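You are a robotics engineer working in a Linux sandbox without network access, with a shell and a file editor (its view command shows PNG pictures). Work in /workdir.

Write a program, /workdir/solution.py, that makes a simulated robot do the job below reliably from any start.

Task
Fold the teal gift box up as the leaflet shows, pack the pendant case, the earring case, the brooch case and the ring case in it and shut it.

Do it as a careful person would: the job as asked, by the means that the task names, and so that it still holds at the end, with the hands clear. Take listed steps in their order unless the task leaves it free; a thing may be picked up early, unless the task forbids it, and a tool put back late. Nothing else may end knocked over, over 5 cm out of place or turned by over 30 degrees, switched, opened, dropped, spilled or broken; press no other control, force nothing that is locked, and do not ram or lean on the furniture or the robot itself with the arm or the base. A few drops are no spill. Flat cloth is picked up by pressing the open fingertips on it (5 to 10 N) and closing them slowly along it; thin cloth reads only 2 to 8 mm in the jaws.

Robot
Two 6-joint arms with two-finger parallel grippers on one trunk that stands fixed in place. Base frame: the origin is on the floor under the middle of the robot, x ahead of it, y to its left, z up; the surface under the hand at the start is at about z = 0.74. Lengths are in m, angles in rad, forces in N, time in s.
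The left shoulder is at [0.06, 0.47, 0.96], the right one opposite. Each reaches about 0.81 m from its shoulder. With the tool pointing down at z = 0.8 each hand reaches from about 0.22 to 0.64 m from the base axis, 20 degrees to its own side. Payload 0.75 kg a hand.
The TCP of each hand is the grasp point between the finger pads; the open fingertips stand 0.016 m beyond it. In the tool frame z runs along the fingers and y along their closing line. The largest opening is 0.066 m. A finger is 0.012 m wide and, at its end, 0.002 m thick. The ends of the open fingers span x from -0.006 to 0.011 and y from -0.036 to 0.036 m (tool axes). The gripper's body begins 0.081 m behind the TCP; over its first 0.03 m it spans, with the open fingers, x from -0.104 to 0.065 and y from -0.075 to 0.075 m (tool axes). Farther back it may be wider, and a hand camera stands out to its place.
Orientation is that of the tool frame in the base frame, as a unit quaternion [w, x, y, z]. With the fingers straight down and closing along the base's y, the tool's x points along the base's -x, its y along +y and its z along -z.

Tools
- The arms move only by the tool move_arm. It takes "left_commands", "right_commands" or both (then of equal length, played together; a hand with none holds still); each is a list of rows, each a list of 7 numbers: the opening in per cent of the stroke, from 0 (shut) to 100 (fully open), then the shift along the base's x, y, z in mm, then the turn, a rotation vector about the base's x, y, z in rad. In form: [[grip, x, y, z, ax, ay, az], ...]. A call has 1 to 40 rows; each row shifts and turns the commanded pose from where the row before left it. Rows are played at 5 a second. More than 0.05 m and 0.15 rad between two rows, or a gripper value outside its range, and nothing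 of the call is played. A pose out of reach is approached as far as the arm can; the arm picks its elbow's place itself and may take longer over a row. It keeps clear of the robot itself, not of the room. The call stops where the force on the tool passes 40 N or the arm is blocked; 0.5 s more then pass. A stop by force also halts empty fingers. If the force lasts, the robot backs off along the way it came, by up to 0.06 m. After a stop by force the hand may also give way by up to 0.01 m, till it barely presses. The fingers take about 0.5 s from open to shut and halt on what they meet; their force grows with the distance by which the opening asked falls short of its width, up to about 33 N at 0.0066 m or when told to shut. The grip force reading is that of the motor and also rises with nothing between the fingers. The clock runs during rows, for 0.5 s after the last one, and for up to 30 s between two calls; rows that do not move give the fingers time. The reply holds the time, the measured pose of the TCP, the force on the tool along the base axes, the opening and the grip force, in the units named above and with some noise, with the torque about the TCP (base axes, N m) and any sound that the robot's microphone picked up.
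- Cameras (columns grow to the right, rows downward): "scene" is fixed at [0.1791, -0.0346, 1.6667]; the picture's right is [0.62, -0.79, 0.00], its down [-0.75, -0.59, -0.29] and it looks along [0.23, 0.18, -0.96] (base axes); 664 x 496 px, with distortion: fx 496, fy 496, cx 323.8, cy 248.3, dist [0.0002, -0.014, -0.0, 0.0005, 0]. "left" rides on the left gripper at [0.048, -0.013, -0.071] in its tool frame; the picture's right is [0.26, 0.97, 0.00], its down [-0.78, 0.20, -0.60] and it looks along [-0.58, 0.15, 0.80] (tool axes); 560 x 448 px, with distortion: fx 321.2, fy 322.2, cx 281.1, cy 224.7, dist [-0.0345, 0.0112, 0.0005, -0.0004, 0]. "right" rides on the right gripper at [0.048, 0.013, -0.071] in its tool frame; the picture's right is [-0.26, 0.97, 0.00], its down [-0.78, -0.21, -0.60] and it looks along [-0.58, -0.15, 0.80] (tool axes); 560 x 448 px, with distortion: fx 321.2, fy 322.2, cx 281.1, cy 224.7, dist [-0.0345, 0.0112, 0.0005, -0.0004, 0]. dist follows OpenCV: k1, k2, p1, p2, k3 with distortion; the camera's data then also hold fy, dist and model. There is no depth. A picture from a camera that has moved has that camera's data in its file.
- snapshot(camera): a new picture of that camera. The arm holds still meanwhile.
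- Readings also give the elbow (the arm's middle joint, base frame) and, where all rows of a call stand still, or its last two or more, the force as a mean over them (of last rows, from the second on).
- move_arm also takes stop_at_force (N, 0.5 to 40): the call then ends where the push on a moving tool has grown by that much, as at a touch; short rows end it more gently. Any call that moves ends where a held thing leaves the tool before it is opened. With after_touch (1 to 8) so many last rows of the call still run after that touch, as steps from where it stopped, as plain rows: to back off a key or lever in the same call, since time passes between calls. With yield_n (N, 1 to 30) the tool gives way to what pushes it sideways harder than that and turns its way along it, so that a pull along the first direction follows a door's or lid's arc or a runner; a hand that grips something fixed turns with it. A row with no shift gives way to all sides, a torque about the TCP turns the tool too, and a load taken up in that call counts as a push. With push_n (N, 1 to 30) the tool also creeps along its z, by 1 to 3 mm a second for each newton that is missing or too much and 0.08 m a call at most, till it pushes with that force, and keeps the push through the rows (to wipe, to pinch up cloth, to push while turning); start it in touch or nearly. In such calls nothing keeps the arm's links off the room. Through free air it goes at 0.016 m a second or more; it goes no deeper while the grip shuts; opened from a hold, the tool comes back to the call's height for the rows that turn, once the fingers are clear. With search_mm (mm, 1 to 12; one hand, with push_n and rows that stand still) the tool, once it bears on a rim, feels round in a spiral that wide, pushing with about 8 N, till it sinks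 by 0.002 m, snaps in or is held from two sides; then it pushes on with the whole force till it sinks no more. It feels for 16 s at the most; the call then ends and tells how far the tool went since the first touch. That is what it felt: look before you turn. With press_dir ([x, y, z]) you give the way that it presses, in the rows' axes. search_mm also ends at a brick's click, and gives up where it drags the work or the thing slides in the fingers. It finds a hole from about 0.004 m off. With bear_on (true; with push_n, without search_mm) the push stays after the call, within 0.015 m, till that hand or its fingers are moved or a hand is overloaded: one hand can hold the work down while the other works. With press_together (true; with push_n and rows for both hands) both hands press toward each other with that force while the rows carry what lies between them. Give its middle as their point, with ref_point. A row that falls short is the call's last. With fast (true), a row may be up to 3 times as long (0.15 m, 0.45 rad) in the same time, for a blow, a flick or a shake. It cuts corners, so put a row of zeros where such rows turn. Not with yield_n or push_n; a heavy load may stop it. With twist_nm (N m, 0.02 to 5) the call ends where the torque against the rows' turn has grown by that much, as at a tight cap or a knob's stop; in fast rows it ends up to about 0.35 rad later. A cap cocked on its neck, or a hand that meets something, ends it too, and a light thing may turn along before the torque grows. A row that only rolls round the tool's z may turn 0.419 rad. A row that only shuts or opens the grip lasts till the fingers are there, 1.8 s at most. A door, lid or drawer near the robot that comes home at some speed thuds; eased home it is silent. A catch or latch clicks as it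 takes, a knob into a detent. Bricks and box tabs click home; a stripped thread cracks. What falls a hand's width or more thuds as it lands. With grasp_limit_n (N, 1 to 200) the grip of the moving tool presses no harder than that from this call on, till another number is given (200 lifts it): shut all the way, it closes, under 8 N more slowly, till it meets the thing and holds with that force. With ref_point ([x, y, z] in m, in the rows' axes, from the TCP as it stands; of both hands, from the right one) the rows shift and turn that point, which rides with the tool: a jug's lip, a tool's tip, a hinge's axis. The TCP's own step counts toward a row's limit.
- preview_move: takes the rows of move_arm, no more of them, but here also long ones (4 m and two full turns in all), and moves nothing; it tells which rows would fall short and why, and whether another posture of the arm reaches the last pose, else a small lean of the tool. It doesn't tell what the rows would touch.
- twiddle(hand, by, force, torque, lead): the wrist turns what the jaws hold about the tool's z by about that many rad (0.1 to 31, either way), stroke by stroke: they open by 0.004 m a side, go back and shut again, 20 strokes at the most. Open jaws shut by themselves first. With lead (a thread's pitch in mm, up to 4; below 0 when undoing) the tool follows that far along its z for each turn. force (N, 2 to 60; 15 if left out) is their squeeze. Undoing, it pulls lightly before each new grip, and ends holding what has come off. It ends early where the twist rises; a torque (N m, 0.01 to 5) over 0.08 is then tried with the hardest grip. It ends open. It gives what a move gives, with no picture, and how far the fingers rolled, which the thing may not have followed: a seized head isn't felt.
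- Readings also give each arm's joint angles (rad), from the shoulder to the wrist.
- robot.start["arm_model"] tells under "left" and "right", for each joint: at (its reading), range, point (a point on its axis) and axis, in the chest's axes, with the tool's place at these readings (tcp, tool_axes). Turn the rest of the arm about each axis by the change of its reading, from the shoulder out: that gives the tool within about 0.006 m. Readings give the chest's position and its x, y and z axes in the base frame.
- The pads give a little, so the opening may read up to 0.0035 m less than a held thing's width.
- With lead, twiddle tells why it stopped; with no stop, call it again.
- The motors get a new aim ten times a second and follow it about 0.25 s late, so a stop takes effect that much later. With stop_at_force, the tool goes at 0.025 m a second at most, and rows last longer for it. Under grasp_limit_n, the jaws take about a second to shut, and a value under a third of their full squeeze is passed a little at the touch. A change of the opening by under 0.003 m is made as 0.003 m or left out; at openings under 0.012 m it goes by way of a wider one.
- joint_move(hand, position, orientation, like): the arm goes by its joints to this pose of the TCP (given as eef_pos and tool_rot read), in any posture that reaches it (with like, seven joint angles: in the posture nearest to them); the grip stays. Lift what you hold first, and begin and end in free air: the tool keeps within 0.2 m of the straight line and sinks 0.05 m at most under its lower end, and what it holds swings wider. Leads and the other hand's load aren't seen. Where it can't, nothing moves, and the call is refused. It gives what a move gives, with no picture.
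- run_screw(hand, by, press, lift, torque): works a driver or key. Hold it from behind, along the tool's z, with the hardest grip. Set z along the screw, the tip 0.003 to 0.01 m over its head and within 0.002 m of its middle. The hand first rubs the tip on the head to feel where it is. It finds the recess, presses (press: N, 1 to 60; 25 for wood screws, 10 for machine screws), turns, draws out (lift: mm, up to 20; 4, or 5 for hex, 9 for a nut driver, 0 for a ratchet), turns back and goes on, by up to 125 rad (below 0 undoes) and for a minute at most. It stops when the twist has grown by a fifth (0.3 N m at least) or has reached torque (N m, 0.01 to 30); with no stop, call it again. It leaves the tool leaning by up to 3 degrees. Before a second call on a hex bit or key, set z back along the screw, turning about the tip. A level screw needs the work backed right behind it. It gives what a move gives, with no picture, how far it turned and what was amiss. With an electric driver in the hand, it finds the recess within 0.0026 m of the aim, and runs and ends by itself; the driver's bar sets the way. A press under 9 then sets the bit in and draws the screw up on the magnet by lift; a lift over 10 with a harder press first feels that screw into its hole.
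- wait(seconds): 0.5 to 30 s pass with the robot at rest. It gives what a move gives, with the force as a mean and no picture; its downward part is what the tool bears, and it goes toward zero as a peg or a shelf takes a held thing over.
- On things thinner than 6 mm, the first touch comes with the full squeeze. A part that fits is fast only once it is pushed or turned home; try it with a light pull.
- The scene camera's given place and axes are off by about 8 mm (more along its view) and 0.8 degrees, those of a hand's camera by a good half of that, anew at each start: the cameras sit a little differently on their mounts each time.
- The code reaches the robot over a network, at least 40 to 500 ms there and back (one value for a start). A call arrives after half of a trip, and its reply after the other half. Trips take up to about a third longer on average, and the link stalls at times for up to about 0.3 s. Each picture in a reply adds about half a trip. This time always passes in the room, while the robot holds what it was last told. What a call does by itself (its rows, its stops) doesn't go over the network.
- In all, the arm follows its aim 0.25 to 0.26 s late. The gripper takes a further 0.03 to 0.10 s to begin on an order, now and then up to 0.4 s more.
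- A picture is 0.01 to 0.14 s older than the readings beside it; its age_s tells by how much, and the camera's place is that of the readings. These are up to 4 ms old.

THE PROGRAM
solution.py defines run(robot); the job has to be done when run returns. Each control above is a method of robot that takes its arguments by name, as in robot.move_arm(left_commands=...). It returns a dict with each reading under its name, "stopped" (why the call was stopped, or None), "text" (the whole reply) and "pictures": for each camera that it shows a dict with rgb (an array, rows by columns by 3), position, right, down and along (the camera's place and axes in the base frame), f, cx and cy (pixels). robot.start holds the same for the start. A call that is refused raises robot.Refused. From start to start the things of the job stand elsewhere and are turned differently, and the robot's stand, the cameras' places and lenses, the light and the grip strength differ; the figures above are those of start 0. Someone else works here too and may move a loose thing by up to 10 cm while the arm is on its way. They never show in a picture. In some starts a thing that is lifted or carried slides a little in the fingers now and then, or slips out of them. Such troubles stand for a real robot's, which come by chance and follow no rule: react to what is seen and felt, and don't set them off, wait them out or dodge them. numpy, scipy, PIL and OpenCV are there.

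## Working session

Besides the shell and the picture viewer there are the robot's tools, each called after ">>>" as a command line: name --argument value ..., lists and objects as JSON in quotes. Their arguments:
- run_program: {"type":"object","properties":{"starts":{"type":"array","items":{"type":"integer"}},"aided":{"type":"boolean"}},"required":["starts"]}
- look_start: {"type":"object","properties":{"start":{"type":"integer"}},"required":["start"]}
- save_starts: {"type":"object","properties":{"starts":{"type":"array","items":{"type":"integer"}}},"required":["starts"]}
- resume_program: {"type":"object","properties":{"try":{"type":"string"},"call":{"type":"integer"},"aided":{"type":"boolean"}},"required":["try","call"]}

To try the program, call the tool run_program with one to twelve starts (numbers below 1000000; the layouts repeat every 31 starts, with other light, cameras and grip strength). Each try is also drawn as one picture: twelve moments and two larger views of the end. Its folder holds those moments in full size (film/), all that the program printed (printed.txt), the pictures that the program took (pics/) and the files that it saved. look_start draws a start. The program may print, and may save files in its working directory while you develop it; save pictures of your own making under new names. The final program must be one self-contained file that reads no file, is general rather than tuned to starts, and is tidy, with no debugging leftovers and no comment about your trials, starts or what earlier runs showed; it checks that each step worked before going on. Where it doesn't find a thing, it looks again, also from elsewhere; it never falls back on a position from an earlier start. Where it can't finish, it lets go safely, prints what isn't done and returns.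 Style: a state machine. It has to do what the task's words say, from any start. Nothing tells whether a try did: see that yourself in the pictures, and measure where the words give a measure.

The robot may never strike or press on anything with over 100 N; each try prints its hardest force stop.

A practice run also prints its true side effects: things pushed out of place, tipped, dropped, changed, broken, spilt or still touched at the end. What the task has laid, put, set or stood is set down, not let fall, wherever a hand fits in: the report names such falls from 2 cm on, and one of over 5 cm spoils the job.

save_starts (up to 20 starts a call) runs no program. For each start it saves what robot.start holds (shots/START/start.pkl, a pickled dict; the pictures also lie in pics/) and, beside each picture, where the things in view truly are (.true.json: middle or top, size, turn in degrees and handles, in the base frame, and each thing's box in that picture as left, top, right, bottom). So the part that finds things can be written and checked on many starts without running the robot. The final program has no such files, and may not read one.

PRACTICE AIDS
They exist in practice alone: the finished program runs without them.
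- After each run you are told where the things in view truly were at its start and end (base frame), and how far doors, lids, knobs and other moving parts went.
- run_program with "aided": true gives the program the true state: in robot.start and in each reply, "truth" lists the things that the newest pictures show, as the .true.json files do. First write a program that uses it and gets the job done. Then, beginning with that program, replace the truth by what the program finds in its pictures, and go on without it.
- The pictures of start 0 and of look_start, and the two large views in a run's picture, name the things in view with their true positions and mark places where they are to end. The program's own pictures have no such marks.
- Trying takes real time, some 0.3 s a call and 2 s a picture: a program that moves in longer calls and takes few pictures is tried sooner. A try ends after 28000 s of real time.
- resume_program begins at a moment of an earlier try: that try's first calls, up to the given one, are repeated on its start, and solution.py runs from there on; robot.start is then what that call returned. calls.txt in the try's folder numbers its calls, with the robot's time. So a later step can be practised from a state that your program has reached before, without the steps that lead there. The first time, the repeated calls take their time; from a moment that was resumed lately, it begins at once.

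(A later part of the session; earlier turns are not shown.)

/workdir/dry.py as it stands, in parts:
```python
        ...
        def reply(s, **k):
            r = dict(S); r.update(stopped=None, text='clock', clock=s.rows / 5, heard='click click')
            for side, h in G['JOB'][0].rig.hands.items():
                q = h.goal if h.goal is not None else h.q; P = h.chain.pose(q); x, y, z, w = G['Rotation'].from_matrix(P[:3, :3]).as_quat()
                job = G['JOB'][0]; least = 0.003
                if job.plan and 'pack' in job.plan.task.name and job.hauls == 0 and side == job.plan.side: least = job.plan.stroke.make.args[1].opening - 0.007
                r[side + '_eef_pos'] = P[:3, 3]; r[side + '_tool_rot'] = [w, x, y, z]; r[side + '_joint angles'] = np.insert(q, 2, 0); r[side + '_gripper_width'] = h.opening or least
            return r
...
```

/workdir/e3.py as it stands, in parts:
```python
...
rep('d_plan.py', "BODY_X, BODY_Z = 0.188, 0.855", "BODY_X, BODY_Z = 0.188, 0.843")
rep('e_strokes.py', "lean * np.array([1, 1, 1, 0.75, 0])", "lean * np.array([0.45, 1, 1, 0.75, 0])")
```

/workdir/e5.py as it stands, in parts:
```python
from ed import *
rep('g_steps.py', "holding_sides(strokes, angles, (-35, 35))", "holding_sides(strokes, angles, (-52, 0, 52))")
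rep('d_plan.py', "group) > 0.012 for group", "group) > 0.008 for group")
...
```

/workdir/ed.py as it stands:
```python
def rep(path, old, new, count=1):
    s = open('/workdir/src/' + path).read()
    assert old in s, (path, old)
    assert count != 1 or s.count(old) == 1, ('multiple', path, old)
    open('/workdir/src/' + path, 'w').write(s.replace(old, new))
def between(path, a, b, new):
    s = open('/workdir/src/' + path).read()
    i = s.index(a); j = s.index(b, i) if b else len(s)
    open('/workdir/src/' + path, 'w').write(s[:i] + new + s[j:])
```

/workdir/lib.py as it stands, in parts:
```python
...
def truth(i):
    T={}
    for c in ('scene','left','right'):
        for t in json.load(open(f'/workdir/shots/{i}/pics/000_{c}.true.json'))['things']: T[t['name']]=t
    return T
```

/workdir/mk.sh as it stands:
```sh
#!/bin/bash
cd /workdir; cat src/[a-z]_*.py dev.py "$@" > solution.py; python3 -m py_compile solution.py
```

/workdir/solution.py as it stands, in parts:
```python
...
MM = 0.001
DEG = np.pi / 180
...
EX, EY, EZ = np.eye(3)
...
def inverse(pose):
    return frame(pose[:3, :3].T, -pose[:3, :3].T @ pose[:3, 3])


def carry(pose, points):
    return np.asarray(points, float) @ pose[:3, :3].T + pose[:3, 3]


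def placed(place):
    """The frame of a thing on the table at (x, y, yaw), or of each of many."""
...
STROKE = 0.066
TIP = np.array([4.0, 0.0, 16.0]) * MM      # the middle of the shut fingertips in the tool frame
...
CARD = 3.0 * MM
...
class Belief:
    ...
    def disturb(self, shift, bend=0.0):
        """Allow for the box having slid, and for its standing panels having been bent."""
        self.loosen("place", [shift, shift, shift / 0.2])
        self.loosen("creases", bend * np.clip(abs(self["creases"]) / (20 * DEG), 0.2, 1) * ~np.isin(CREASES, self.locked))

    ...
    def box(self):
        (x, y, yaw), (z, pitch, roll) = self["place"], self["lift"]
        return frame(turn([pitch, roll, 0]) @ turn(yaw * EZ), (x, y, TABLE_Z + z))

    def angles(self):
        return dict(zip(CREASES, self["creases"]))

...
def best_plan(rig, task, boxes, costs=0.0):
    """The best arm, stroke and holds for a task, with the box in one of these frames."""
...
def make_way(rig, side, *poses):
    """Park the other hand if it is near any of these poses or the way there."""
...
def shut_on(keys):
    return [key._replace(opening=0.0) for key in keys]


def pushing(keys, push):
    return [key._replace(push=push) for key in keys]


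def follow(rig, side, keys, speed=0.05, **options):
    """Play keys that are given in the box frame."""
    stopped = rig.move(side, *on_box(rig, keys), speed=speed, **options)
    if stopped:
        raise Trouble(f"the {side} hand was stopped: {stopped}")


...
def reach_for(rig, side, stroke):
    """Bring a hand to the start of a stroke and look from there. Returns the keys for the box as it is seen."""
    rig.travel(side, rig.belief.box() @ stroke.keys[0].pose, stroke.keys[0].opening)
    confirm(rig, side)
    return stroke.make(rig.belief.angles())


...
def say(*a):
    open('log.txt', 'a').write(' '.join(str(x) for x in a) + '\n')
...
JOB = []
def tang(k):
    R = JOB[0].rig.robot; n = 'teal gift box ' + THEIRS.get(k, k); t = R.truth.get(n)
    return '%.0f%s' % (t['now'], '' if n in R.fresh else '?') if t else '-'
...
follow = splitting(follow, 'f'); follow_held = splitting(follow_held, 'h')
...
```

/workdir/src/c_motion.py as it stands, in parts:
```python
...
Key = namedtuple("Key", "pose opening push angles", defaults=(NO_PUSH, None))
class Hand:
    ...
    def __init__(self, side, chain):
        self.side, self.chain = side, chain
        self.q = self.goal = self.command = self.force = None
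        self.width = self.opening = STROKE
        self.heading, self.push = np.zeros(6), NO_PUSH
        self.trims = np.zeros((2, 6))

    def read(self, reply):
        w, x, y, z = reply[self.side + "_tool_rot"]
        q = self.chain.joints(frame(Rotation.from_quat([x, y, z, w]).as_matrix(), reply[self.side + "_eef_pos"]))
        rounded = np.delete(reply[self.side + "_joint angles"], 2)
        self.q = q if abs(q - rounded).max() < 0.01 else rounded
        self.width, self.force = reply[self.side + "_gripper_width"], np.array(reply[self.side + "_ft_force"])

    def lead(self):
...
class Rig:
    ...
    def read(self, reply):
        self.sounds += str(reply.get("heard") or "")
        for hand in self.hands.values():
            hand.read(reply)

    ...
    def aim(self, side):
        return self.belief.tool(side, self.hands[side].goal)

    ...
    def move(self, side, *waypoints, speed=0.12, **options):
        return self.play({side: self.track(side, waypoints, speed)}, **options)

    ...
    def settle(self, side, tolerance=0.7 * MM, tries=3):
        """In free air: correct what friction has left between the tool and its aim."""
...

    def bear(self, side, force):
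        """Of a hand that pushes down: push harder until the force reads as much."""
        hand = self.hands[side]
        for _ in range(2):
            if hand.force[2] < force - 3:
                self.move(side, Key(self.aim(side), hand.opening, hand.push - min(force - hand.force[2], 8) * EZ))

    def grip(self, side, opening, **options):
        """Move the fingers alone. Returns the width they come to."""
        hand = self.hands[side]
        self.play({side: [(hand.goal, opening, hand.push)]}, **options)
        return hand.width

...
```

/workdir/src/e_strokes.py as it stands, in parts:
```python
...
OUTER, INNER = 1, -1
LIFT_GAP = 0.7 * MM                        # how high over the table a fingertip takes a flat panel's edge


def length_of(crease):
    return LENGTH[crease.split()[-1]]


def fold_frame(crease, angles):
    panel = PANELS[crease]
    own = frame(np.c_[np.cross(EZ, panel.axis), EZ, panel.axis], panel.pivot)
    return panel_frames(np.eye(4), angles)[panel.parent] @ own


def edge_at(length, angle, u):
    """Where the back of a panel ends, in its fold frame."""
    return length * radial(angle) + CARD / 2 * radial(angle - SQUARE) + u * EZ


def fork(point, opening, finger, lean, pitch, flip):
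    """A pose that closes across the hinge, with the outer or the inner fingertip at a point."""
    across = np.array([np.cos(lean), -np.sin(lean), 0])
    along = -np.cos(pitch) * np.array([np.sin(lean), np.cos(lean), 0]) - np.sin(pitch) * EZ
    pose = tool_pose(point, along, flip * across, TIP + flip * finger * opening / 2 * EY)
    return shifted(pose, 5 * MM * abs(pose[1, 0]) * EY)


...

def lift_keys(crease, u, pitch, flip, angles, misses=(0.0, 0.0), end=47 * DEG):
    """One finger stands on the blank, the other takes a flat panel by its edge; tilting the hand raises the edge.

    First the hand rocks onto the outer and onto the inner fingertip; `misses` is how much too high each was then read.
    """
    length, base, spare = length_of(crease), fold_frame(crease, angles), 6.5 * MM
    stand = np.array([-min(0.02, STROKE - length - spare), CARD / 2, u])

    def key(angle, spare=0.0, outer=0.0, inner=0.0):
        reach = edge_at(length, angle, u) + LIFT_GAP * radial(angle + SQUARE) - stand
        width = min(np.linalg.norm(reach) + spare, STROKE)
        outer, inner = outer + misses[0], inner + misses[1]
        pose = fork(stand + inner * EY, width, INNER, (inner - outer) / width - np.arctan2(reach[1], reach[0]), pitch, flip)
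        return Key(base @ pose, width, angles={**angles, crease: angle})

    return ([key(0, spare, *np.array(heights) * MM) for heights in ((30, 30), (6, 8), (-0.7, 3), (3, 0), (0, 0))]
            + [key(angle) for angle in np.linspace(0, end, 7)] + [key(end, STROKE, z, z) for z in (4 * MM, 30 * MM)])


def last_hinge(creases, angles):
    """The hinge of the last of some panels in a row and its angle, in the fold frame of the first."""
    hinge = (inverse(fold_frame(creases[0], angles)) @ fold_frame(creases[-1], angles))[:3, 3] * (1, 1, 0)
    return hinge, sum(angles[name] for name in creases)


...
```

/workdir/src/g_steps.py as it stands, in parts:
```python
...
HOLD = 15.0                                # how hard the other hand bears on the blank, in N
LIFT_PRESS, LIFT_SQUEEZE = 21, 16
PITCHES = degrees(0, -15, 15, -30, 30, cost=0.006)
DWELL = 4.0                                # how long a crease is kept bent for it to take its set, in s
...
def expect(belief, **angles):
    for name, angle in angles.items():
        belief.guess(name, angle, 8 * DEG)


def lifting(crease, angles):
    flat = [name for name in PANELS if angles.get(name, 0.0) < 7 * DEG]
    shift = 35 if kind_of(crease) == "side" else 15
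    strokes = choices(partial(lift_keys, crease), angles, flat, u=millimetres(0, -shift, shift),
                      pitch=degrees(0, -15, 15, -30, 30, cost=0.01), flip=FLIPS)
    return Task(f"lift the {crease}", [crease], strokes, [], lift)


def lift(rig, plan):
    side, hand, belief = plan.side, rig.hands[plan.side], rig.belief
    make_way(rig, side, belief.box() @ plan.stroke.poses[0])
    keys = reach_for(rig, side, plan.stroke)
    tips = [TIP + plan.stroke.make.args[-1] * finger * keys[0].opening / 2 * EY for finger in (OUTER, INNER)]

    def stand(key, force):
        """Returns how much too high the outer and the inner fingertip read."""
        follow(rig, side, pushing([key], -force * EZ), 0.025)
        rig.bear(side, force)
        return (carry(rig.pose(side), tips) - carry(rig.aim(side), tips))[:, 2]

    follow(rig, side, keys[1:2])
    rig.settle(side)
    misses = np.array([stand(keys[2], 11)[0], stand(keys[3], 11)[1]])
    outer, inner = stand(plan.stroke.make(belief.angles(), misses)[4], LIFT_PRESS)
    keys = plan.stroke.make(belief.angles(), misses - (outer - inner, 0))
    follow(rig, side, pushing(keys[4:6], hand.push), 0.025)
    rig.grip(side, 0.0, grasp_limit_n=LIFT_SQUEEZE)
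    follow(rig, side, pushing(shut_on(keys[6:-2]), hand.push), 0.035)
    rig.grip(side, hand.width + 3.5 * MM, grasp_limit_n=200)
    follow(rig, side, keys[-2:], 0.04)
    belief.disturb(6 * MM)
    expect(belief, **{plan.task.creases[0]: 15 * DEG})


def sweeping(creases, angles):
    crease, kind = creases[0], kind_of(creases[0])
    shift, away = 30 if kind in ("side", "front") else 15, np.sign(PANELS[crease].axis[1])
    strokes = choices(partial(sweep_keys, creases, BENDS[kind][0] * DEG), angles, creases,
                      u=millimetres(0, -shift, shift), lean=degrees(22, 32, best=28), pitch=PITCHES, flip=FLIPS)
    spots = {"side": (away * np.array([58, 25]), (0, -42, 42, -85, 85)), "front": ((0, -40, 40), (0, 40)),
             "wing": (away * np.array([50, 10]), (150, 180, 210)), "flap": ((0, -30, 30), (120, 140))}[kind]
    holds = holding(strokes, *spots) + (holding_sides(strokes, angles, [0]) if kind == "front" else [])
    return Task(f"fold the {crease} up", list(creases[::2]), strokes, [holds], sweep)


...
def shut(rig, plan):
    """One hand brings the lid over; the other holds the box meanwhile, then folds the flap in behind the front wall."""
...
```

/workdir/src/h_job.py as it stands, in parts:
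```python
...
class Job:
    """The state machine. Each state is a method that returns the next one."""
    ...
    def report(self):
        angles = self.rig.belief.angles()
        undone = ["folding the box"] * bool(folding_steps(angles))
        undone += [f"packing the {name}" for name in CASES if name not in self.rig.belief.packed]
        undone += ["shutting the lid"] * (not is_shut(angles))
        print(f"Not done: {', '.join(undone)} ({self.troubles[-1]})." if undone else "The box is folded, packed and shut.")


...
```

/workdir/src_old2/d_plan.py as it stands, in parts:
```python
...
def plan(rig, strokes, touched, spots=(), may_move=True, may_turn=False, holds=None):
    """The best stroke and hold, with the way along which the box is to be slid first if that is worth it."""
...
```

```bash
cd /workdir && python3 - <<'EOF'
from ed import *
between('e_strokes.py','def lift_keys','def last_hinge','''def lift_keys(crease, u, pitch, flip, angles, tilt=0.0, end=50 * DEG):
    """One finger stands on the blank, the other takes a flat panel by its edge; tilting the hand raises the edge."""
    length, base, spare = length_of(crease), fold_frame(crease, angles), 6.5 * MM
    stand = np.array([-min(0.02, STROKE - length - spare), CARD / 2, u])

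    def key(angle, spare=0.0, height=0.0):
        reach = edge_at(length, angle, u) - stand
        width = min(np.linalg.norm(reach) + spare, STROKE)
        pose = fork(stand + height * EY, width, INNER, -np.arctan2(reach[1], reach[0]) - tilt, pitch, flip)
        return Key(base @ pose, width, angles={**angles, crease: angle})

    return ([key(0, spare, height * MM) for height in (30, 7, 0)] + [key(angle) for angle in np.linspace(0, end, 7)]
            + [key(end, STROKE, height * MM) for height in (4, 30)])


''')
rep('e_strokes.py','''LIFT_GAP = 0.7 * MM                        # how high over the table a fingertip takes a flat panel's edge
''','')
between('g_steps.py','def lift(rig, plan)','def sweeping','''def level(rig, side, stroke):
    """Rock the standing hand till its weight is just passing to the outer finger. Returns the keys with that tilt."""
    hand, flip = rig.hands[side], stroke.make.args[-1]
    tilt, step, bore = 0.0, 1.2 * DEG, set()
    while step > 0.4 * DEG and abs(tilt) < 5 * DEG:
        rig.bear(side, LIFT_PRESS)
        finger = INNER if flip * rig.pose(side)[:3, 0] @ hand.torque > 0.05 else OUTER
        bore.add(finger)
        step /= len(bore)
        tilt += finger * step
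        keys = stroke.make(rig.belief.angles(), tilt - 0.15 * DEG)
        follow(rig, side, pushing(keys[2:3], hand.push), 0.025)
    return keys


def lift(rig, plan):
    side, hand = plan.side, rig.hands[plan.side]
    make_way(rig, side, rig.belief.box() @ plan.stroke.poses[0])
    keys = reach_for(rig, side, plan.stroke)
    follow(rig, side, keys[1:2])
    rig.settle(side)
    follow(rig, side, keys[2:3] + pushing(keys[2:3], -0.7 * LIFT_PRESS * EZ), 0.025)
    keys = level(rig, side, plan.stroke)
    follow(rig, side, pushing(keys[3:4], hand.push), 0.025)
    if rig.grip(side, 0.0, grasp_limit_n=LIFT_SQUEEZE) > keys[3].opening - 0.012:
        follow(rig, side, pushing(shut_on(keys[4:-2]), hand.push), 0.03)
    rig.grip(side, hand.width + 3.5 * MM, grasp_limit_n=200)
    follow(rig, side, keys[-2:], 0.04)
    rig.belief.disturb(6 * MM)
    expect(rig.belief, **{plan.task.creases[0]: 15 * DEG})


''')
rep('g_steps.py','LIFT_PRESS, LIFT_SQUEEZE = 21, 16\n','LIFT_PRESS, LIFT_SQUEEZE = 21.0, 11.0      # how hard a lifting hand bears down, and how hard it pinches, in N\n')
rep('c_motion.py','self.q = self.goal = self.command = self.force = None','self.q = self.goal = self.command = self.force = self.torque = None')
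rep('c_motion.py','''        self.width, self.force = reply[self.side + "_gripper_width"], np.array(reply[self.side + "_ft_force"])
''','''        self.width = reply[self.side + "_gripper_width"]
        self.force, self.torque = np.array(reply[self.side + "_ft_force"]), np.array(reply[self.side + "_ft_torque"])
''')
between('c_motion.py','    def bear(','    def grip(','''    def bear(self, side, force):
        """Of a hand that pushes down: change its push until the force reads as much."""
        hand = self.hands[side]
        for _ in range(2):
            lack = np.clip(force - hand.force[2], -8, 8)
            if not -5 < lack < 3:
                self.move(side, Key(self.aim(side), hand.opening, hand.push - lack * EZ))

''')
rep('h_job.py','''        print(f"Not done: {', '.join(undone)} ({self.troubles[-1]})." if undone else "The box is folded, packed and shut.")''','''        reason = "".join(f" ({trouble})" for trouble in self.troubles[-1:])
        print(f"Not done: {', '.join(undone)}{reason}." if undone else "The box is folded, packed and shut.")''')
EOF
cat > x1.py <<'EOF'
Job.SETBACKS=9; Job.TRIES=1; PICS=False
TODO=['inner','left wing','right wing','flap','left side','right side']
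def open_steps(job):
    while TODO:
        c=TODO.pop(0); ang=job.rig.belief.angles()
        if np.isfinite(best_plan(job.rig, lifting(c, ang), job.rig.belief.box()[None]).score): return [partial(lifting,c,ang)]
        say('skip',c)
    return []
Job.open_steps=open_steps
_pa=plan_any
def plan_any(rig,makers,content): return _pa(rig,makers,-9)
_lk=lift_keys
def lift_keys(crease,u,pitch,flip,angles,tilt=0.):
    if tilt: h=JOB[0].rig.hands[JOB[0].plan.side]; say('   tilt %.2f tq %.2f F %.0f'%(tilt/DEG, flip*JOB[0].rig.pose(h.side)[:3,0]@h.torque, h.force[2]))
    return _lk(crease,u,pitch,flip,angles,tilt)
EOF
./mk.sh x1.py && python3 -c "import ast;ast.parse(open('solution.py').read())"
```

```text
(no output)
```

>>> run_program --starts '[7,8,9,28,26]' --aided true

```text
start 7: the program ran to its end; ended at 488 s after 190 calls; force stops 0; side effects: none; picture: runs/074_start7/film.png
truly, at the start (base frame, m): teal gift box middle [0.387, 0.136, 0.741], turned -75.0 degrees; pendant case middle [0.421, -0.133, 0.752], turned 131.0 degrees; teal gift box inside top [0.389, 0.137, 0.743], turned -75.0 degrees; earring case middle [0.371, -0.068, 0.752], turned 121.0 degrees; brooch case middle [0.358, -0.182, 0.752], turned 124.0 degrees; ring case middle [0.308, -0.117, 0.752], turned 135.0 degrees; order tray middle [0.365, -0.126, 0.744], turned 127.0 degrees; teal gift box right front ear middle [0.33, 0.011, 0.741], turned to -0.0 degrees (shut 90.0, open 0.0); teal gift box right side middle [0.415, 0.033, 0.741], turned to 0.0 degrees (shut 90.0, open 0.0); teal gift box front wall middle [0.304, 0.114, 0.741], turned to -0.0 degrees (shut 90.0, open 0.0); teal gift box wall top middle [0.281, 0.108, 0.741], turned to -0.0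 degrees (shut 90.0, open 0.0); teal gift box inner wall middle [0.259, 0.102, 0.741], turned to 0.0 degrees (shut 90.0, open 0.0); teal gift box right back ear middle [0.498, 0.056, 0.741], turned to 0.0 degrees (shut 90.0, open 0.0); teal gift box left front ear middle [0.275, 0.216, 0.741], turned to -0.0 degrees (shut 90.0, open 0.0); teal gift box left side middle [0.36, 0.239, 0.741], turned to 0.0 degrees (shut 90.0, open 0.0); teal gift box back wall middle [0.471, 0.159, 0.741], turned to -0.0 degrees (shut 90.0, open 0.0)
truly, at the end (base frame, m): teal gift box middle [0.39, 0.137, 0.741], turned -75.0 degrees; pendant case middle [0.421, -0.133, 0.752], turned 131.0 degrees; teal gift box inside top [0.392, 0.138, 0.743], turned -75.0 degrees; earring case middle [0.371, -0.068, 0.752], turned 121.0 degrees; brooch case middle [0.358, -0.182, 0.752], turned 124.0 degrees; ring case middle [0.308, -0.117, 0.752], turned 135.0 degrees; polishing cloth middle [0.458, -0.397, 0.756], its own corners [[0.374, -0.363, 0.741], [0.354, -0.445, 0.742], [0.524, -0.395, 0.741], [0.495, -0.272, 0.741]], 32% lying open; folded work t-shirt middle [0.422, 0.591, 0.769], turned -89.0 degrees; teal gift box left side middle [0.362, 0.239, 0.749], turned to 21.4 degrees (shut 90.0, open 0.0); folded work t-shirt middle [0.428, 0.583, 0.749], turned -91.0 degrees; teal gift box left back ear middle [0.445, 0.261, 0.749], turned to 0.1 degrees (shut 90.0, open 0.0); teal gift box left front ear middle [0.277, 0.215, 0.749], turned to 0.2 degrees (shut 90.0, open 0.0); teal gift box left lid wing middle [0.53, 0.275, 0.747], turned to 22.4 degrees (shut 90.0, open 0.0); order tray middle [0.365, -0.126, 0.744], turned 127.0 degrees; teal gift box back wall middle [0.474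, 0.16, 0.742], turned to 0.0 degrees (shut 90.0, open 0.0); teal gift box front wall middle [0.306, 0.114, 0.742], turned to 0.1 degrees (shut 90.0, open 0.0)
truly, parts that move: teal gift box right front ear turns from 90 (shut) to 0 (open) degrees: -0 at the start, -0 to 0.2 on the way, 0.2 at the end; teal gift box right side turns from 90 (shut) to 0 (open) degrees: 0 at the start, 0 to 48.6 on the way, 20.8 at the end; teal gift box front wall turns from 90 (shut) to 0 (open) degrees: -0 at the start, -0.1 to 0.1 on the way, 0.1 at the end; teal gift box wall top turns from 90 (shut) to 0 (open) degrees: -0 at the start, -0 to 31.7 on the way, 10.1 at the end; teal gift box inner wall turns from 90 (shut) to 0 (open) degrees: 0 at the start, -1.1 to 14.2 on the way, -1 at the end; teal gift box right back ear turns from 90 (shut) to 0 (open) degrees: 0 at the start, 0 to 0.1 on the way, 0.1 at the end; teal gift box left front ear turns from 90 (shut) to 0 (open) degrees: -0 at the start, -0 to 0.2 on the way, 0.2 at the end; teal gift box left side turns from 90 (shut) to 0 (open) degrees: 0 at the start, 0 to 51.2 on the way, 21.4 at the end
Not done: folding the box, packing the pendant case, packing the earring case, packing the brooch case, packing the ring case, shutting the lid (the blank and the fingers do not show well enough).

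start 8: the program ran to its end; ended at 246 s after 109 calls; force stops 0; side effects: none; picture: runs/074_start8/film.png
truly, at the start (base frame, m): teal gift box middle [0.439, 0.128, 0.741], turned -56.0 degrees; pendant case middle [0.464, -0.211, 0.752], turned 92.0 degrees; teal gift box inside top [0.44, 0.128, 0.743], turned -56.0 degrees; earring case middle [0.466, -0.129, 0.752], turned 82.0 degrees; brooch case middle [0.384, -0.209, 0.752], turned 85.0 degrees; ring case middle [0.386, -0.127, 0.752], turned 96.0 degrees; teal gift box front wall middle [0.367, 0.079, 0.741], turned to -0.0 degrees (shut 90.0, open 0.0); teal gift box wall top middle [0.347, 0.066, 0.741], turned to -0.0 degrees (shut 90.0, open 0.0); teal gift box inner wall middle [0.328, 0.054, 0.741], turned to 0.0 degrees (shut 90.0, open 0.0); teal gift box left front ear middle [0.307, 0.167, 0.741], turned to -0.0 degrees (shut 90.0, open 0.0); teal gift box left side middle [0.38, 0.216, 0.741], turned to 0.0 degrees (shut 90.0, open 0.0); teal gift box right front ear middle [0.425, -0.01, 0.741], turned to -0.0 degrees (shut 90.0, open 0.0); teal gift box right side middle [0.498, 0.039, 0.741], turned to 0.0 degrees (shut 90.0, open 0.0); order tray middle [0.425, -0.17, 0.744], turned 88.0 degrees; teal gift box back wall middle [0.511, 0.176, 0.741], turned to -0.0 degrees (shut 90.0, open 0.0); teal gift box left back ear middle [0.452, 0.264, 0.741], turned to 0.0 degrees (shut 90.0, open 0.0)
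truly, at the end (base frame, m): teal gift box middle [0.443, 0.124, 0.741], turned -56.0 degrees; pendant case middle [0.464, -0.211, 0.752], turned 92.0 degrees; teal gift box inside top [0.445, 0.125, 0.743], turned -56.0 degrees; earring case middle [0.466, -0.129, 0.752], turned 82.0 degrees; brooch case middle [0.384, -0.209, 0.752], turned 85.0 degrees; ring case middle [0.386, -0.127, 0.752], turned 96.0 degrees; teal gift box left back ear middle [0.457, 0.26, 0.746], turned to 0.3 degrees (shut 90.0, open 0.0); folded work t-shirt middle [0.522, 0.541, 0.769], turned -89.0 degrees; teal gift box left side middle [0.385, 0.212, 0.746], turned to 12.5 degrees (shut 90.0, open 0.0); folded work t-shirt middle [0.528, 0.533, 0.749], turned -91.0 degrees; polishing cloth middle [0.558, -0.447, 0.756], its own corners [[0.474, -0.413, 0.741], [0.454, -0.495, 0.742], [0.624, -0.445, 0.741], [0.595, -0.322, 0.741]], 32% lying open; teal gift box left lid wing middle [0.533, 0.298, 0.747], turned to 23.5 degrees (shut 90.0, open 0.0); teal gift box left front ear middle [0.311, 0.163, 0.746], turned to 0.2 degrees (shut 90.0, open 0.0); order tray middle [0.425, -0.17, 0.744], turned 88.0 degrees; teal gift box back wall middle [0.516, 0.172, 0.742], turned to 0.1 degrees (shut 90.0, open 0.0); teal gift box lid middle [0.584, 0.217, 0.742], turned to -0.1 degrees (shut 90.0, open 0.0)
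truly, parts that move: teal gift box front wall turns from 90 (shut) to 0 (open) degrees: -0 at the start, -0.1 to 0.2 on the way, 0.2 at the end; teal gift box wall top turns from 90 (shut) to 0 (open) degrees: -0 at the start, -0 to 32.8 on the way, 10.9 at the end; teal gift box inner wall turns from 90 (shut) to 0 (open) degrees: 0 at the start, -1 to 13.8 on the way, -1 at the end; teal gift box left front ear turns from 90 (shut) to 0 (open) degrees: -0 at the start, -0 to 0.2 on the way, 0.2 at the end; teal gift box left side turns from 90 (shut) to 0 (open) degrees: 0 at the start, 0 to 12.5 on the way, 12.5 at the end; teal gift box right front ear turns from 90 (shut) to 0 (open) degrees: -0 at the start, -0 to 0.3 on the way, 0.3 at the end; teal gift box right side turns from 90 (shut) to 0 (open) degrees: 0 at the start, 0 to 0.5 on the way, 0.5 at the end; teal gift box back wall turns from 90 (shut) to 0 (open) degrees: -0 at the start, -0.2 to 0.1 on the way, 0.1 at the end
Not done: folding the box, packing the pendant case, packing the earring case, packing the brooch case, packing the ring case, shutting the lid.

start 9: the program ran to its end; ended at 317 s after 135 calls; force stops 0; side effects: none; picture: runs/074_start9/film.png
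truly, at the start (base frame, m): teal gift box middle [0.398, 0.057, 0.741], turned 7.0 degrees; pendant case middle [0.291, -0.178, 0.752], turned -76.0 degrees; teal gift box inside top [0.398, 0.058, 0.743], turned 7.0 degrees; earring case middle [0.305, -0.259, 0.752], turned -86.0 degrees; brooch case middle [0.37, -0.164, 0.752], turned -83.0 degrees; ring case middle [0.384, -0.245, 0.752], turned -72.0 degrees; order tray middle [0.337, -0.21, 0.744], turned -80.0 degrees; polishing cloth middle [0.458, -0.447, 0.756], its own corners [[0.374, -0.413, 0.741], [0.354, -0.495, 0.742], [0.524, -0.445, 0.741], [0.495, -0.322, 0.741]], 32% lying open; teal gift box left side middle [0.293, 0.044, 0.741], turned to 0.0 degrees (shut 90.0, open 0.0); teal gift box left front ear middle [0.303, -0.044, 0.741], turned to -0.0 degrees (shut 90.0, open 0.0); teal gift box left back ear middle [0.283, 0.129, 0.741], turned to 0.0 degrees (shut 90.0, open 0.0); teal gift box front wall middle [0.409, -0.03, 0.741], turned to -0.0 degrees (shut 90.0, open 0.0); teal gift box wall top middle [0.412, -0.053, 0.741], turned to -0.0 degrees (shut 90.0, open 0.0); teal gift box back wall middle [0.388, 0.143, 0.741], turned to -0.0 degrees (shut 90.0, open 0.0); teal gift box inner wall middle [0.414, -0.076, 0.741], turned to 0.0 degrees (shut 90.0, open 0.0); teal gift box left lid wing middle [0.282, 0.214, 0.741], turned to 0.0 degrees (shut 90.0, open 0.0)
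truly, at the end (base frame, m): teal gift box middle [0.414, 0.052, 0.741], turned 8.0 degrees; pendant case middle [0.291, -0.178, 0.752], turned -76.0 degrees; teal gift box inside top [0.413, 0.054, 0.743], turned 8.0 degrees; earring case middle [0.305, -0.259, 0.752], turned -86.0 degrees; brooch case middle [0.37, -0.165, 0.752], turned -83.0 degrees; ring case middle [0.384, -0.246, 0.752], turned -72.0 degrees; polishing cloth middle [0.458, -0.447, 0.756], its own corners [[0.374, -0.413, 0.741], [0.354, -0.495, 0.742], [0.524, -0.445, 0.741], [0.495, -0.322, 0.741]], 32% lying open; folded work t-shirt middle [0.422, 0.541, 0.769], turned -89.0 degrees; teal gift box lid flap middle [0.379, 0.295, 0.744], turned to 9.2 degrees (shut 90.0, open 0.0); folded work t-shirt middle [0.428, 0.533, 0.749], turned -91.0 degrees; order tray middle [0.338, -0.211, 0.744], turned -80.0 degrees; teal gift box lid middle [0.39, 0.219, 0.742], turned to -0.0 degrees (shut 90.0, open 0.0); teal gift box left lid wing middle [0.294, 0.208, 0.742], turned to 2.9 degrees (shut 90.0, open 0.0); teal gift box right lid wing middle [0.484, 0.235, 0.747], turned to 21.8 degrees (shut 90.0, open 0.0); teal gift box back wall middle [0.401, 0.138, 0.742], turned to 0.0 degrees (shut 90.0, open 0.0); teal gift box left back ear middle [0.297, 0.123, 0.746], turned to 0.3 degrees (shut 90.0, open 0.0)
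truly, parts that move: teal gift box left side turns from 90 (shut) to 0 (open) degrees: 0 at the start, 0 to 17.3 on the way, 14 at the end; teal gift box left front ear turns from 90 (shut) to 0 (open) degrees: -0 at the start, -0 to -0 on the way, 0 at the end; teal gift box left back ear turns from 90 (shut) to 0 (open) degrees: 0 at the start, 0 to 0.3 on the way, 0.3 at the end; teal gift box front wall turns from 90 (shut) to 0 (open) degrees: -0 at the start, -0 to 0.8 on the way, 0.8 at the end; teal gift box wall top turns from 90 (shut) to 0 (open) degrees: -0 at the start, -0 to -0 on the way, -0 at the end; teal gift box back wall turns from 90 (shut) to 0 (open) degrees: -0 at the start, -0.4 to 0.3 on the way, 0 at the end; teal gift box inner wall turns from 90 (shut) to 0 (open) degrees: 0 at the start, 0 to 0 on the way, 0 at the end; teal gift box left lid wing turns from 90 (shut) to 0 (open) degrees: 0 at the start, 0 to 2.9 on the way, 2.9 at the end
Not done: folding the box, packing the pendant case, packing the earring case, packing the brooch case, packing the ring case, shutting the lid.

start 28: the program ran to its end; ended at 215 s after 94 calls; force stops 0; side effects: none; picture: runs/074_start28/film.png
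truly, at the start (base frame, m): teal gift box middle [0.427, 0.132, 0.741], turned -65.0 degrees; pendant case middle [0.609, -0.148, 0.752], turned 93.0 degrees; teal gift box inside top [0.429, 0.133, 0.743], turned -65.0 degrees; earring case middle [0.611, -0.066, 0.752], turned 83.0 degrees; brooch case middle [0.529, -0.146, 0.752], turned 86.0 degrees; ring case middle [0.531, -0.064, 0.752], turned 97.0 degrees; teal gift box front wall middle [0.349, 0.096, 0.741], turned to -0.0 degrees (shut 90.0, open 0.0); teal gift box wall top middle [0.327, 0.086, 0.741], turned to -0.0 degrees (shut 90.0, open 0.0); teal gift box inner wall middle [0.307, 0.076, 0.741], turned to -0.0 degrees (shut 90.0, open 0.0); teal gift box left front ear middle [0.303, 0.192, 0.741], turned to -0.0 degrees (shut 90.0, open 0.0); teal gift box left side middle [0.382, 0.229, 0.741], turned to 0.0 degrees (shut 90.0, open 0.0); teal gift box right front ear middle [0.392, -0.001, 0.741], turned to -0.0 degrees (shut 90.0, open 0.0); teal gift box right side middle [0.472, 0.035, 0.741], turned to 0.0 degrees (shut 90.0, open 0.0); teal gift box back wall middle [0.506, 0.169, 0.741], turned to -0.0 degrees (shut 90.0, open 0.0); teal gift box left back ear middle [0.461, 0.265, 0.741], turned to 0.0 degrees (shut 90.0, open 0.0); teal gift box right back ear middle [0.55, 0.072, 0.741], turned to 0.0 degrees (shut 90.0, open 0.0)
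truly, at the end (base frame, m): teal gift box middle [0.447, 0.126, 0.742], turned -63.0 degrees; pendant case middle [0.609, -0.148, 0.752], turned 93.0 degrees; teal gift box inside top [0.449, 0.127, 0.743], turned -63.0 degrees; earring case middle [0.611, -0.066, 0.752], turned 83.0 degrees; brooch case middle [0.529, -0.146, 0.752], turned 86.0 degrees; ring case middle [0.531, -0.064, 0.752], turned 97.0 degrees; teal gift box left side middle [0.4, 0.22, 0.749], turned to 22.2 degrees (shut 90.0, open 0.0); teal gift box left back ear middle [0.476, 0.258, 0.749], turned to 0.3 degrees (shut 90.0, open 0.0); teal gift box left front ear middle [0.321, 0.179, 0.749], turned to 0.1 degrees (shut 90.0, open 0.0); polishing cloth middle [0.558, -0.397, 0.756], its own corners [[0.474, -0.363, 0.741], [0.454, -0.445, 0.742], [0.624, -0.395, 0.741], [0.595, -0.272, 0.741]], 32% lying open; folded work t-shirt middle [0.522, 0.591, 0.769], turned -89.0 degrees; folded work t-shirt middle [0.528, 0.583, 0.749], turned -91.0 degrees; teal gift box left lid wing middle [0.556, 0.29, 0.742], turned to 3.0 degrees (shut 90.0, open 0.0); teal gift box back wall middle [0.525, 0.165, 0.742], turned to -0.0 degrees (shut 90.0, open 0.0); teal gift box front wall middle [0.37, 0.086, 0.742], turned to 0.2 degrees (shut 90.0, open 0.0); teal gift box wall top middle [0.349, 0.076, 0.742], turned to 12.3 degrees (shut 90.0, open 0.0)
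truly, parts that move: teal gift box front wall turns from 90 (shut) to 0 (open) degrees: -0 at the start, -0.1 to 0.2 on the way, 0.2 at the end; teal gift box wall top turns from 90 (shut) to 0 (open) degrees: -0 at the start, -0 to 33.9 on the way, 12.3 at the end; teal gift box inner wall turns from 90 (shut) to 0 (open) degrees: -0 at the start, -0 to 13.8 on the way, 0.5 at the end; teal gift box left front ear turns from 90 (shut) to 0 (open) degrees: -0 at the start, -0 to 0.1 on the way, 0.1 at the end; teal gift box left side turns from 90 (shut) to 0 (open) degrees: 0 at the start, 0 to 51.4 on the way, 22.2 at the end; teal gift box right front ear turns from 90 (shut) to 0 (open) degrees: -0 at the start, -0 to 0.2 on the way, 0.2 at the end; teal gift box right side turns from 90 (shut) to 0 (open) degrees: 0 at the start, 0 to 0.3 on the way, 0.3 at the end; teal gift box back wall turns from 90 (shut) to 0 (open) degrees: -0 at the start, -0.1 to 0.1 on the way, -0 at the end
Not done: folding the box, packing the pendant case, packing the earring case, packing the brooch case, packing the ring case, shutting the lid.

start 26: the program ran to its end; ended at 262 s after 128 calls; force stops 0; side effects: none; picture: runs/074_start26/film.png
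truly, at the start (base frame, m): teal gift box middle [0.353, 0.188, 0.741], turned -70.0 degrees; pendant case middle [0.444, -0.025, 0.752], turned -77.0 degrees; teal gift box inside top [0.355, 0.189, 0.743], turned -70.0 degrees; earring case middle [0.457, -0.106, 0.752], turned -87.0 degrees; brooch case middle [0.523, -0.012, 0.752], turned -84.0 degrees; ring case middle [0.536, -0.093, 0.752], turned -73.0 degrees; teal gift box back wall middle [0.435, 0.218, 0.741], turned to -0.0 degrees (shut 90.0, open 0.0); teal gift box left side middle [0.317, 0.288, 0.741], turned to 0.0 degrees (shut 90.0, open 0.0); teal gift box front wall middle [0.272, 0.158, 0.741], turned to -0.0 degrees (shut 90.0, open 0.0); teal gift box right side middle [0.39, 0.088, 0.741], turned to 0.0 degrees (shut 90.0, open 0.0); teal gift box left back ear middle [0.398, 0.317, 0.741], turned to 0.0 degrees (shut 90.0, open 0.0); teal gift box right back ear middle [0.471, 0.118, 0.741], turned to 0.0 degrees (shut 90.0, open 0.0); teal gift box wall top middle [0.25, 0.15, 0.741], turned to -0.0 degrees (shut 90.0, open 0.0); teal gift box lid middle [0.511, 0.246, 0.741], turned to -0.0 degrees (shut 90.0, open 0.0); teal gift box left front ear middle [0.234, 0.257, 0.741], turned to -0.0 degrees (shut 90.0, open 0.0); teal gift box inner wall middle [0.228, 0.142, 0.741], turned to 0.0 degrees (shut 90.0, open 0.0)
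truly, at the end (base frame, m): teal gift box middle [0.361, 0.168, 0.741], turned -69.0 degrees; pendant case middle [0.444, -0.025, 0.752], turned -77.0 degrees; teal gift box inside top [0.362, 0.168, 0.743], turned -69.0 degrees; earring case middle [0.457, -0.106, 0.752], turned -87.0 degrees; brooch case middle [0.523, -0.012, 0.752], turned -84.0 degrees; ring case middle [0.536, -0.093, 0.752], turned -73.0 degrees; teal gift box left back ear middle [0.402, 0.297, 0.748], turned to 0.2 degrees (shut 90.0, open 0.0); teal gift box left side middle [0.322, 0.266, 0.748], turned to 18.5 degrees (shut 90.0, open 0.0); polishing cloth middle [0.458, -0.347, 0.756], its own corners [[0.374, -0.313, 0.741], [0.354, -0.395, 0.742], [0.524, -0.345, 0.741], [0.495, -0.222, 0.741]], 32% lying open; teal gift box left lid wing middle [0.484, 0.32, 0.745], turned to 12.6 degrees (shut 90.0, open 0.0); teal gift box left front ear middle [0.24, 0.234, 0.748], turned to 0.0 degrees (shut 90.0, open 0.0); folded work t-shirt middle [0.422, 0.641, 0.769], turned -89.0 degrees; folded work t-shirt middle [0.428, 0.633, 0.749], turned -91.0 degrees; teal gift box back wall middle [0.441, 0.199, 0.741], turned to 0.0 degrees (shut 90.0, open 0.0); teal gift box lid middle [0.517, 0.229, 0.742], turned to -0.0 degrees (shut 90.0, open 0.0); teal gift box front wall middle [0.28, 0.136, 0.742], turned to 0.1 degrees (shut 90.0, open 0.0)
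truly, parts that move: teal gift box back wall turns from 90 (shut) to 0 (open) degrees: -0 at the start, -0.2 to 0.3 on the way, 0 at the end; teal gift box left side turns from 90 (shut) to 0 (open) degrees: 0 at the start, 0 to 46.5 on the way, 18.5 at the end; teal gift box front wall turns from 90 (shut) to 0 (open) degrees: -0 at the start, -0 to 0.3 on the way, 0.1 at the end; teal gift box right side turns from 90 (shut) to 0 (open) degrees: 0 at the start, 0 to 4.7 on the way, 4.7 at the end; teal gift box left back ear turns from 90 (shut) to 0 (open) degrees: 0 at the start, 0 to 0.2 on the way, 0.2 at the end; teal gift box right back ear turns from 90 (shut) to 0 (open) degrees: 0 at the start, 0 to 0.3 on the way, 0.2 at the end; teal gift box wall top turns from 90 (shut) to 0 (open) degrees: -0 at the start, -0 to -0 on the way, -0 at the end; teal gift box lid turns from 90 (shut) to 0 (open) degrees: -0 at the start, -0.1 to 0.1 on the way, -0 at the end
Not done: folding the box, packing the pendant case, packing the earring case, packing the brooch case, packing the ring case, shutting the lid.
```

```bash
cd /workdir && for s in 8 9 28 26; do echo "--- $s"; W=110 ./L 28 200 074_start$s | awk '/PLAN/{print; t=""; n=0; next} /^ tilt/{t=t" "$2"("$4")"; next} /grip 11/{print t; print; next} /f \[50/{if(!(n++%2))print; next} /!/{print}' ; done | cut -c1-120; W=150 ./L 1 100 074_start7 | grep -E "!|TROUBLE|FAIL" | head -12
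```

```text
--- 8
 30 PLAN 0s lift the inner left 0.38 [0.015, 0.0, -1.0] [] 
 1.05(-0.46) 0.45(0.86) 0.15(0.15)
 43 grip 11.0 l [ -14 -125 1] miss [ 1. -2. -0.6] F [ 0 -1 23] w 60.9 | y-56 t0 fr -0 top 1 in -0 Ls 0 Rs 0 LF
 48 PLAN 0s lift the left wing left 0.02 [-0.015, -0.262, -1.0] [] 
 1.05(-0.62) 2.25(-0.18) 1.65(0.74) 1.35(0.21)
 65 grip 11.0 l [-89 165 3] miss [-0.7 0.9 0.3] F [-10 -5 20] w 56.3 | y-57 t0 Lw 1
 66 f [50] l [-81 165 16] miss [1.1 0.8 1.1] F [-5 -1 18] w 48.5 | y-57 t0 Lw 55
 70 PLAN 0s lift the flap left -0.00 [-0.015, -0.262, 1.0] [] 
 1.05(-0.61) 0.45(0.12) 0.75(-0.08)
 83 grip 11.0 l [-16 238 3] miss [-0.6 1.9 -0.4] F [ 2 3 17] w 49.4 | y-56 t0 flap 0
 84 f [50] l [-15 224 7] miss [-0. -7. -8.3] F [ 2 -2 16] w 11.0 | y-56 t0 flap 0
 ! 85 move_arm ["left hand out of reach, approached as far as the arm can: row 1 (row 1: the arm can't take th
 89 PLAN 0s lift the left side left 0.28 [0.0, 0.0, -1.0] [] 
 1.05(-0.74) 0.45(0.69) 0.75(-0.67)
103 grip 11.0 l [-97 1 2] miss [-0.2 1.1 0.1] F [-7 -1 15] w 60.6 | y-56 t0 Ls -0
104 f [50] l [-89 1 11] miss [ 1. 0.8 -6. ] F [-2 0 5] w 28.4 | y-57 t0 Ls 12
--- 9
 29 PLAN 0s lift the left wing left 0.39 [0.0, 0.0, -1.0] [] 
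 1.05(-0.89) 0.45(0.40) 0.75(-0.92)
 44 grip 11.0 l [-89 179 3] miss [-0.8 -0.4 1.2] F [-4 5 14] w 47.9 | y7 t0 Lw 0
 45 f [50] l [-84 182 11] miss [-1.8 2.8 -3.2] F [-5 4 2] w 3.2 | y8 t0 Lw 2
 52 PLAN 0s lift the right wing left 0.31 [0.015, 0.0, 1.0] [] 
 1.05(-0.57) 0.45(0.80) 0.15(0.57)
 65 grip 11.0 l [ 91 165 2] miss [3.1 1.1 0.7] F [ 3 1 20] w 52.5 | y7 t0 Rw 1
 66 f [50] l [ 86 164 15] miss [3.2 0.2 0.9] F [ 6 -2 14] w 42.7 | y8 t0 Rw 48
 75 PLAN 0s lift the flap left 0.40 [0.0, 0.0, 1.0] [] 
 1.05(-0.71) 0.45(0.65) 0.75(-0.73)
 89 grip 11.0 l [ -2 236 3] miss [-1.8 -0.1 0.9] F [-3 4 15] w 52.5 | y8 t0 flap 2
 90 f [50] l [ -4 230 9] miss [-4.4 -0.3 -4.4] F [-4 5 2] w 7.0 | y8 t0 flap 9
 94 PLAN 0s lift the left side left 0.28 [0.035, 0.0, -1.0] [] 
 1.05(-0.67) 0.45(0.67) 0.75(-0.93)
110 grip 11.0 l [-97 34 4] miss [ 0.1 -1. 1.7] F [-3 5 22] w 57.0 | y8 t0 Ls 0
111 f [50] l [-96 35 15] miss [-5.7 0.1 -2.2] F [-4 0 12] w 35.7 | y8 t0 Ls 17
115 PLAN 0s lift the right side left 0.06 [-0.035, -0.262, 1.0] [] 
 1.05(-0.46) 0.45(0.89) 0.75(-0.08)
129 grip 11.0 l [100 35 3] miss [ 3.3 -0.1 -0.1] F [ 6 -7 21] w 59.5 | y8 t0 Rs 1
130 f [50] l [85 33 10] miss [-5.1 -2.2 -8.8] F [-4 -2 15] w 17.5 | y8 t0 Rs 9
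--- 28
 28 PLAN 0s lift the inner left 0.39 [0.015, 0.0, -1.0] [] 
 -1.35(0.57) -2.55(0.67) -3.75(0.74) -4.95(0.63) -6.15(0.65)
 45 grip 11.0 l [ -14 -122 0] miss [1.4 0.5 1.3] F [ 2 -2 26] w 58.2 | y-65 t0 fr -0 top 1 in 0 Ls 0 Rs 0 LF 0
 ! 47 move_arm ["left hand out of reach, approached as far as the arm can: row 1 (row 1: the arm can't take th
 53 PLAN 0s lift the left wing left -0.00 [-0.015, -0.262, -1.0] [] 
 1.05(-0.73) 2.25(-0.28) 1.65(0.68) 1.35(0.54)
 69 grip 11.0 l [-89 165 4] miss [-1.5 0.7 1.1] F [-7 -4 21] w 54.5 | y-65 t0 Lw 1
 70 f [50] l [-81 158 6] miss [ 1.6 -6.1 -9.3] F [ 0 -1 6] w 0.0 | y-63 t0 Lw 3
 74 PLAN 0s lift the left side left 0.33 [-0.035, 0.0, -1.0] [] 
 1.05(-0.73) 0.45(0.48) 0.75(-1.06)
 87 grip 11.0 l [-97 -34 3] miss [-0. 1.4 1.5] F [-9 -1 18] w 61.6 | y-64 t0 Ls 1
 88 f [50] l [-92 -33 20] miss [-1.8 1.9 2.1] F [-10 -1 20] w 51.1 | y-64 t0 Ls 51
--- 26
 29 PLAN 0s lift the left wing left 0.35 [-0.015, 0.0, -1.0] [] 
 1.05(-0.42) 0.45(0.53) 0.15(0.15)
 44 grip 11.0 l [-89 163 1] miss [-1.6 -1. -1.1] F [-5 -5 18] w 49.2 | y-70 t0 Lw 0
 45 f [50] l [-82 163 9] miss [ 0.4 -1.2 -5.1] F [-2 -1 7] w 25.7 | y-70 t0 Lw 13
 49 PLAN 0s lift the right wing left 0.09 [0.015, 0.0, 1.0] [] 
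 1.05(-0.38) 0.45(0.78) 0.75(-0.08)
 63 grip 11.0 l [ 89 163 1] miss [ 0.6 -0.6 -0. ] F [ 9 5 21] w 51.2 | y-70 t0 Rw 0
 64 f [50] l [ 74 162 3] miss [ -8.3 -1.8 -10.9] F [-2 2 12] w 0.0 | y-70 t0 Rw 20
 ! 65 move_arm ["left hand out of reach, approached as far as the arm can: row 1 (row 1: the arm can't take th
 69 PLAN 0s lift the flap left 0.23 [-0.015, 0.0, 1.0] [] 
 1.05(-0.54) 0.45(0.48) 0.75(-0.15)
 84 grip 11.0 l [-16 237 1] miss [-0.5 1.5 -0.7] F [-2 0 23] w 48.2 | y-68 t0 flap 0
 85 f [50] l [-16 232 11] miss [-1. 1.8 -3. ] F [ 0 0 21] w 35.0 | y-68 t0 flap 19
 ! 86 move_arm ["left hand out of reach, approached as far as the arm can: row 1 (row 1: the arm can't take th
 90 PLAN 0s lift the left side left 0.29 [0.035, 0.0, 1.0] [] 
 1.05(-0.32) 0.45(0.67) 0.15(0.67)
105 grip 11.0 l [-98 34 1] miss [-1.6 -0.6 -0.8] F [-6 -1 22] w 57.8 | y-68 t0 Ls 0
106 f [50] l [-95 35 16] miss [-5. 0.1 -1.4] F [-11 -3 23] w 47.2 | y-68 t0 Ls 46
110 PLAN 0s lift the right side left 0.13 [0.035, -0.262, -1.0] [] 
 1.05(-0.45) 0.45(0.56) 0.75(-0.27)
122 grip 11.0 l [ 98 -36 3] miss [ 0.9 -1.1 -0.4] F [ 3 0 17] w 58.4 | y-68 t0 Rs 1
123 f [50] l [ 84 -35 8] miss [ -6.3 -0.5 -10.3] F [-4 1 13] w 13.5 | y-68 t0 Rs 5
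 ! 24 move_arm ['left hand out of reach, approached as far as the arm can: row 4 (row 4: joint 6 at its end (1 is at the shoulder); short by 0.011 m a
 25 TROUBLE the left arm was stopped on its way: out of reach
 ! 29 move_arm ['left hand out of reach, approached as far as the arm can: row 2 (row 2: joint 6 at its end (1 is at the shoulder); short by 0.021 m a
 60 TROUBLE the blank and the fingers do not show well enough
```

```bash
cd /workdir && cat x1.py > x3.py && cat >> x3.py <<'EOF'
def res(*a): open('res.txt','a').write(' '.join(str(x) for x in a)+'\n')
TODO=['left wing','right wing','flap','left side','right side']
_fo=follow
def follow(rig, side, keys, *a, **k):
    keys=list(keys)
    if len(keys)!=6: return _fo(rig, side, keys, *a, **k)
    P=JOB[0].plan; c=P.task.creases[0]; flip=P.stroke.make.args[-1]; h=rig.hands[side]
    res('#',c,P.stroke.make.args[1:], 'push',h.push, 'q', h.q)
    for key in [None]+keys:
        if key: _fo(rig, side, [key], *a, **k)
        b=rig.robot.truth['teal gift box']; box=placed(np.r_[b['centre'][:2], b['yaw']*DEG])
        inv=inverse(rig.belief.box()@fold_frame(c,{})); tips=carry(inv@rig.pose(side),[TIP+flip*f*h.width/2*EY for f in (INNER,OUTER)])*1000
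        if key is None: c0=np.array(b['centre'])
        res('  %2.0f/%s'%(key.angles[c]/DEG if key else 0,tang(c)),'in',tips[0,:2],'out',tips[1,:2],'blank %.0f'%((inv[:3,:3]@(np.array(b['centre'])-c0))[0]*1000),'F',(inv[:3,:3]@h.force)[:2].round(),'tq %.2f'%(flip*rig.pose(side)[:3,0]@h.torque),'g %.0f'%rig.robot.last[side+'_gripper_force'])
        if h.width<0.02: break
EOF
./mk.sh x3.py && python3 -c "import ast;ast.parse(open('solution.py').read())"
```

```text
(no output)
```

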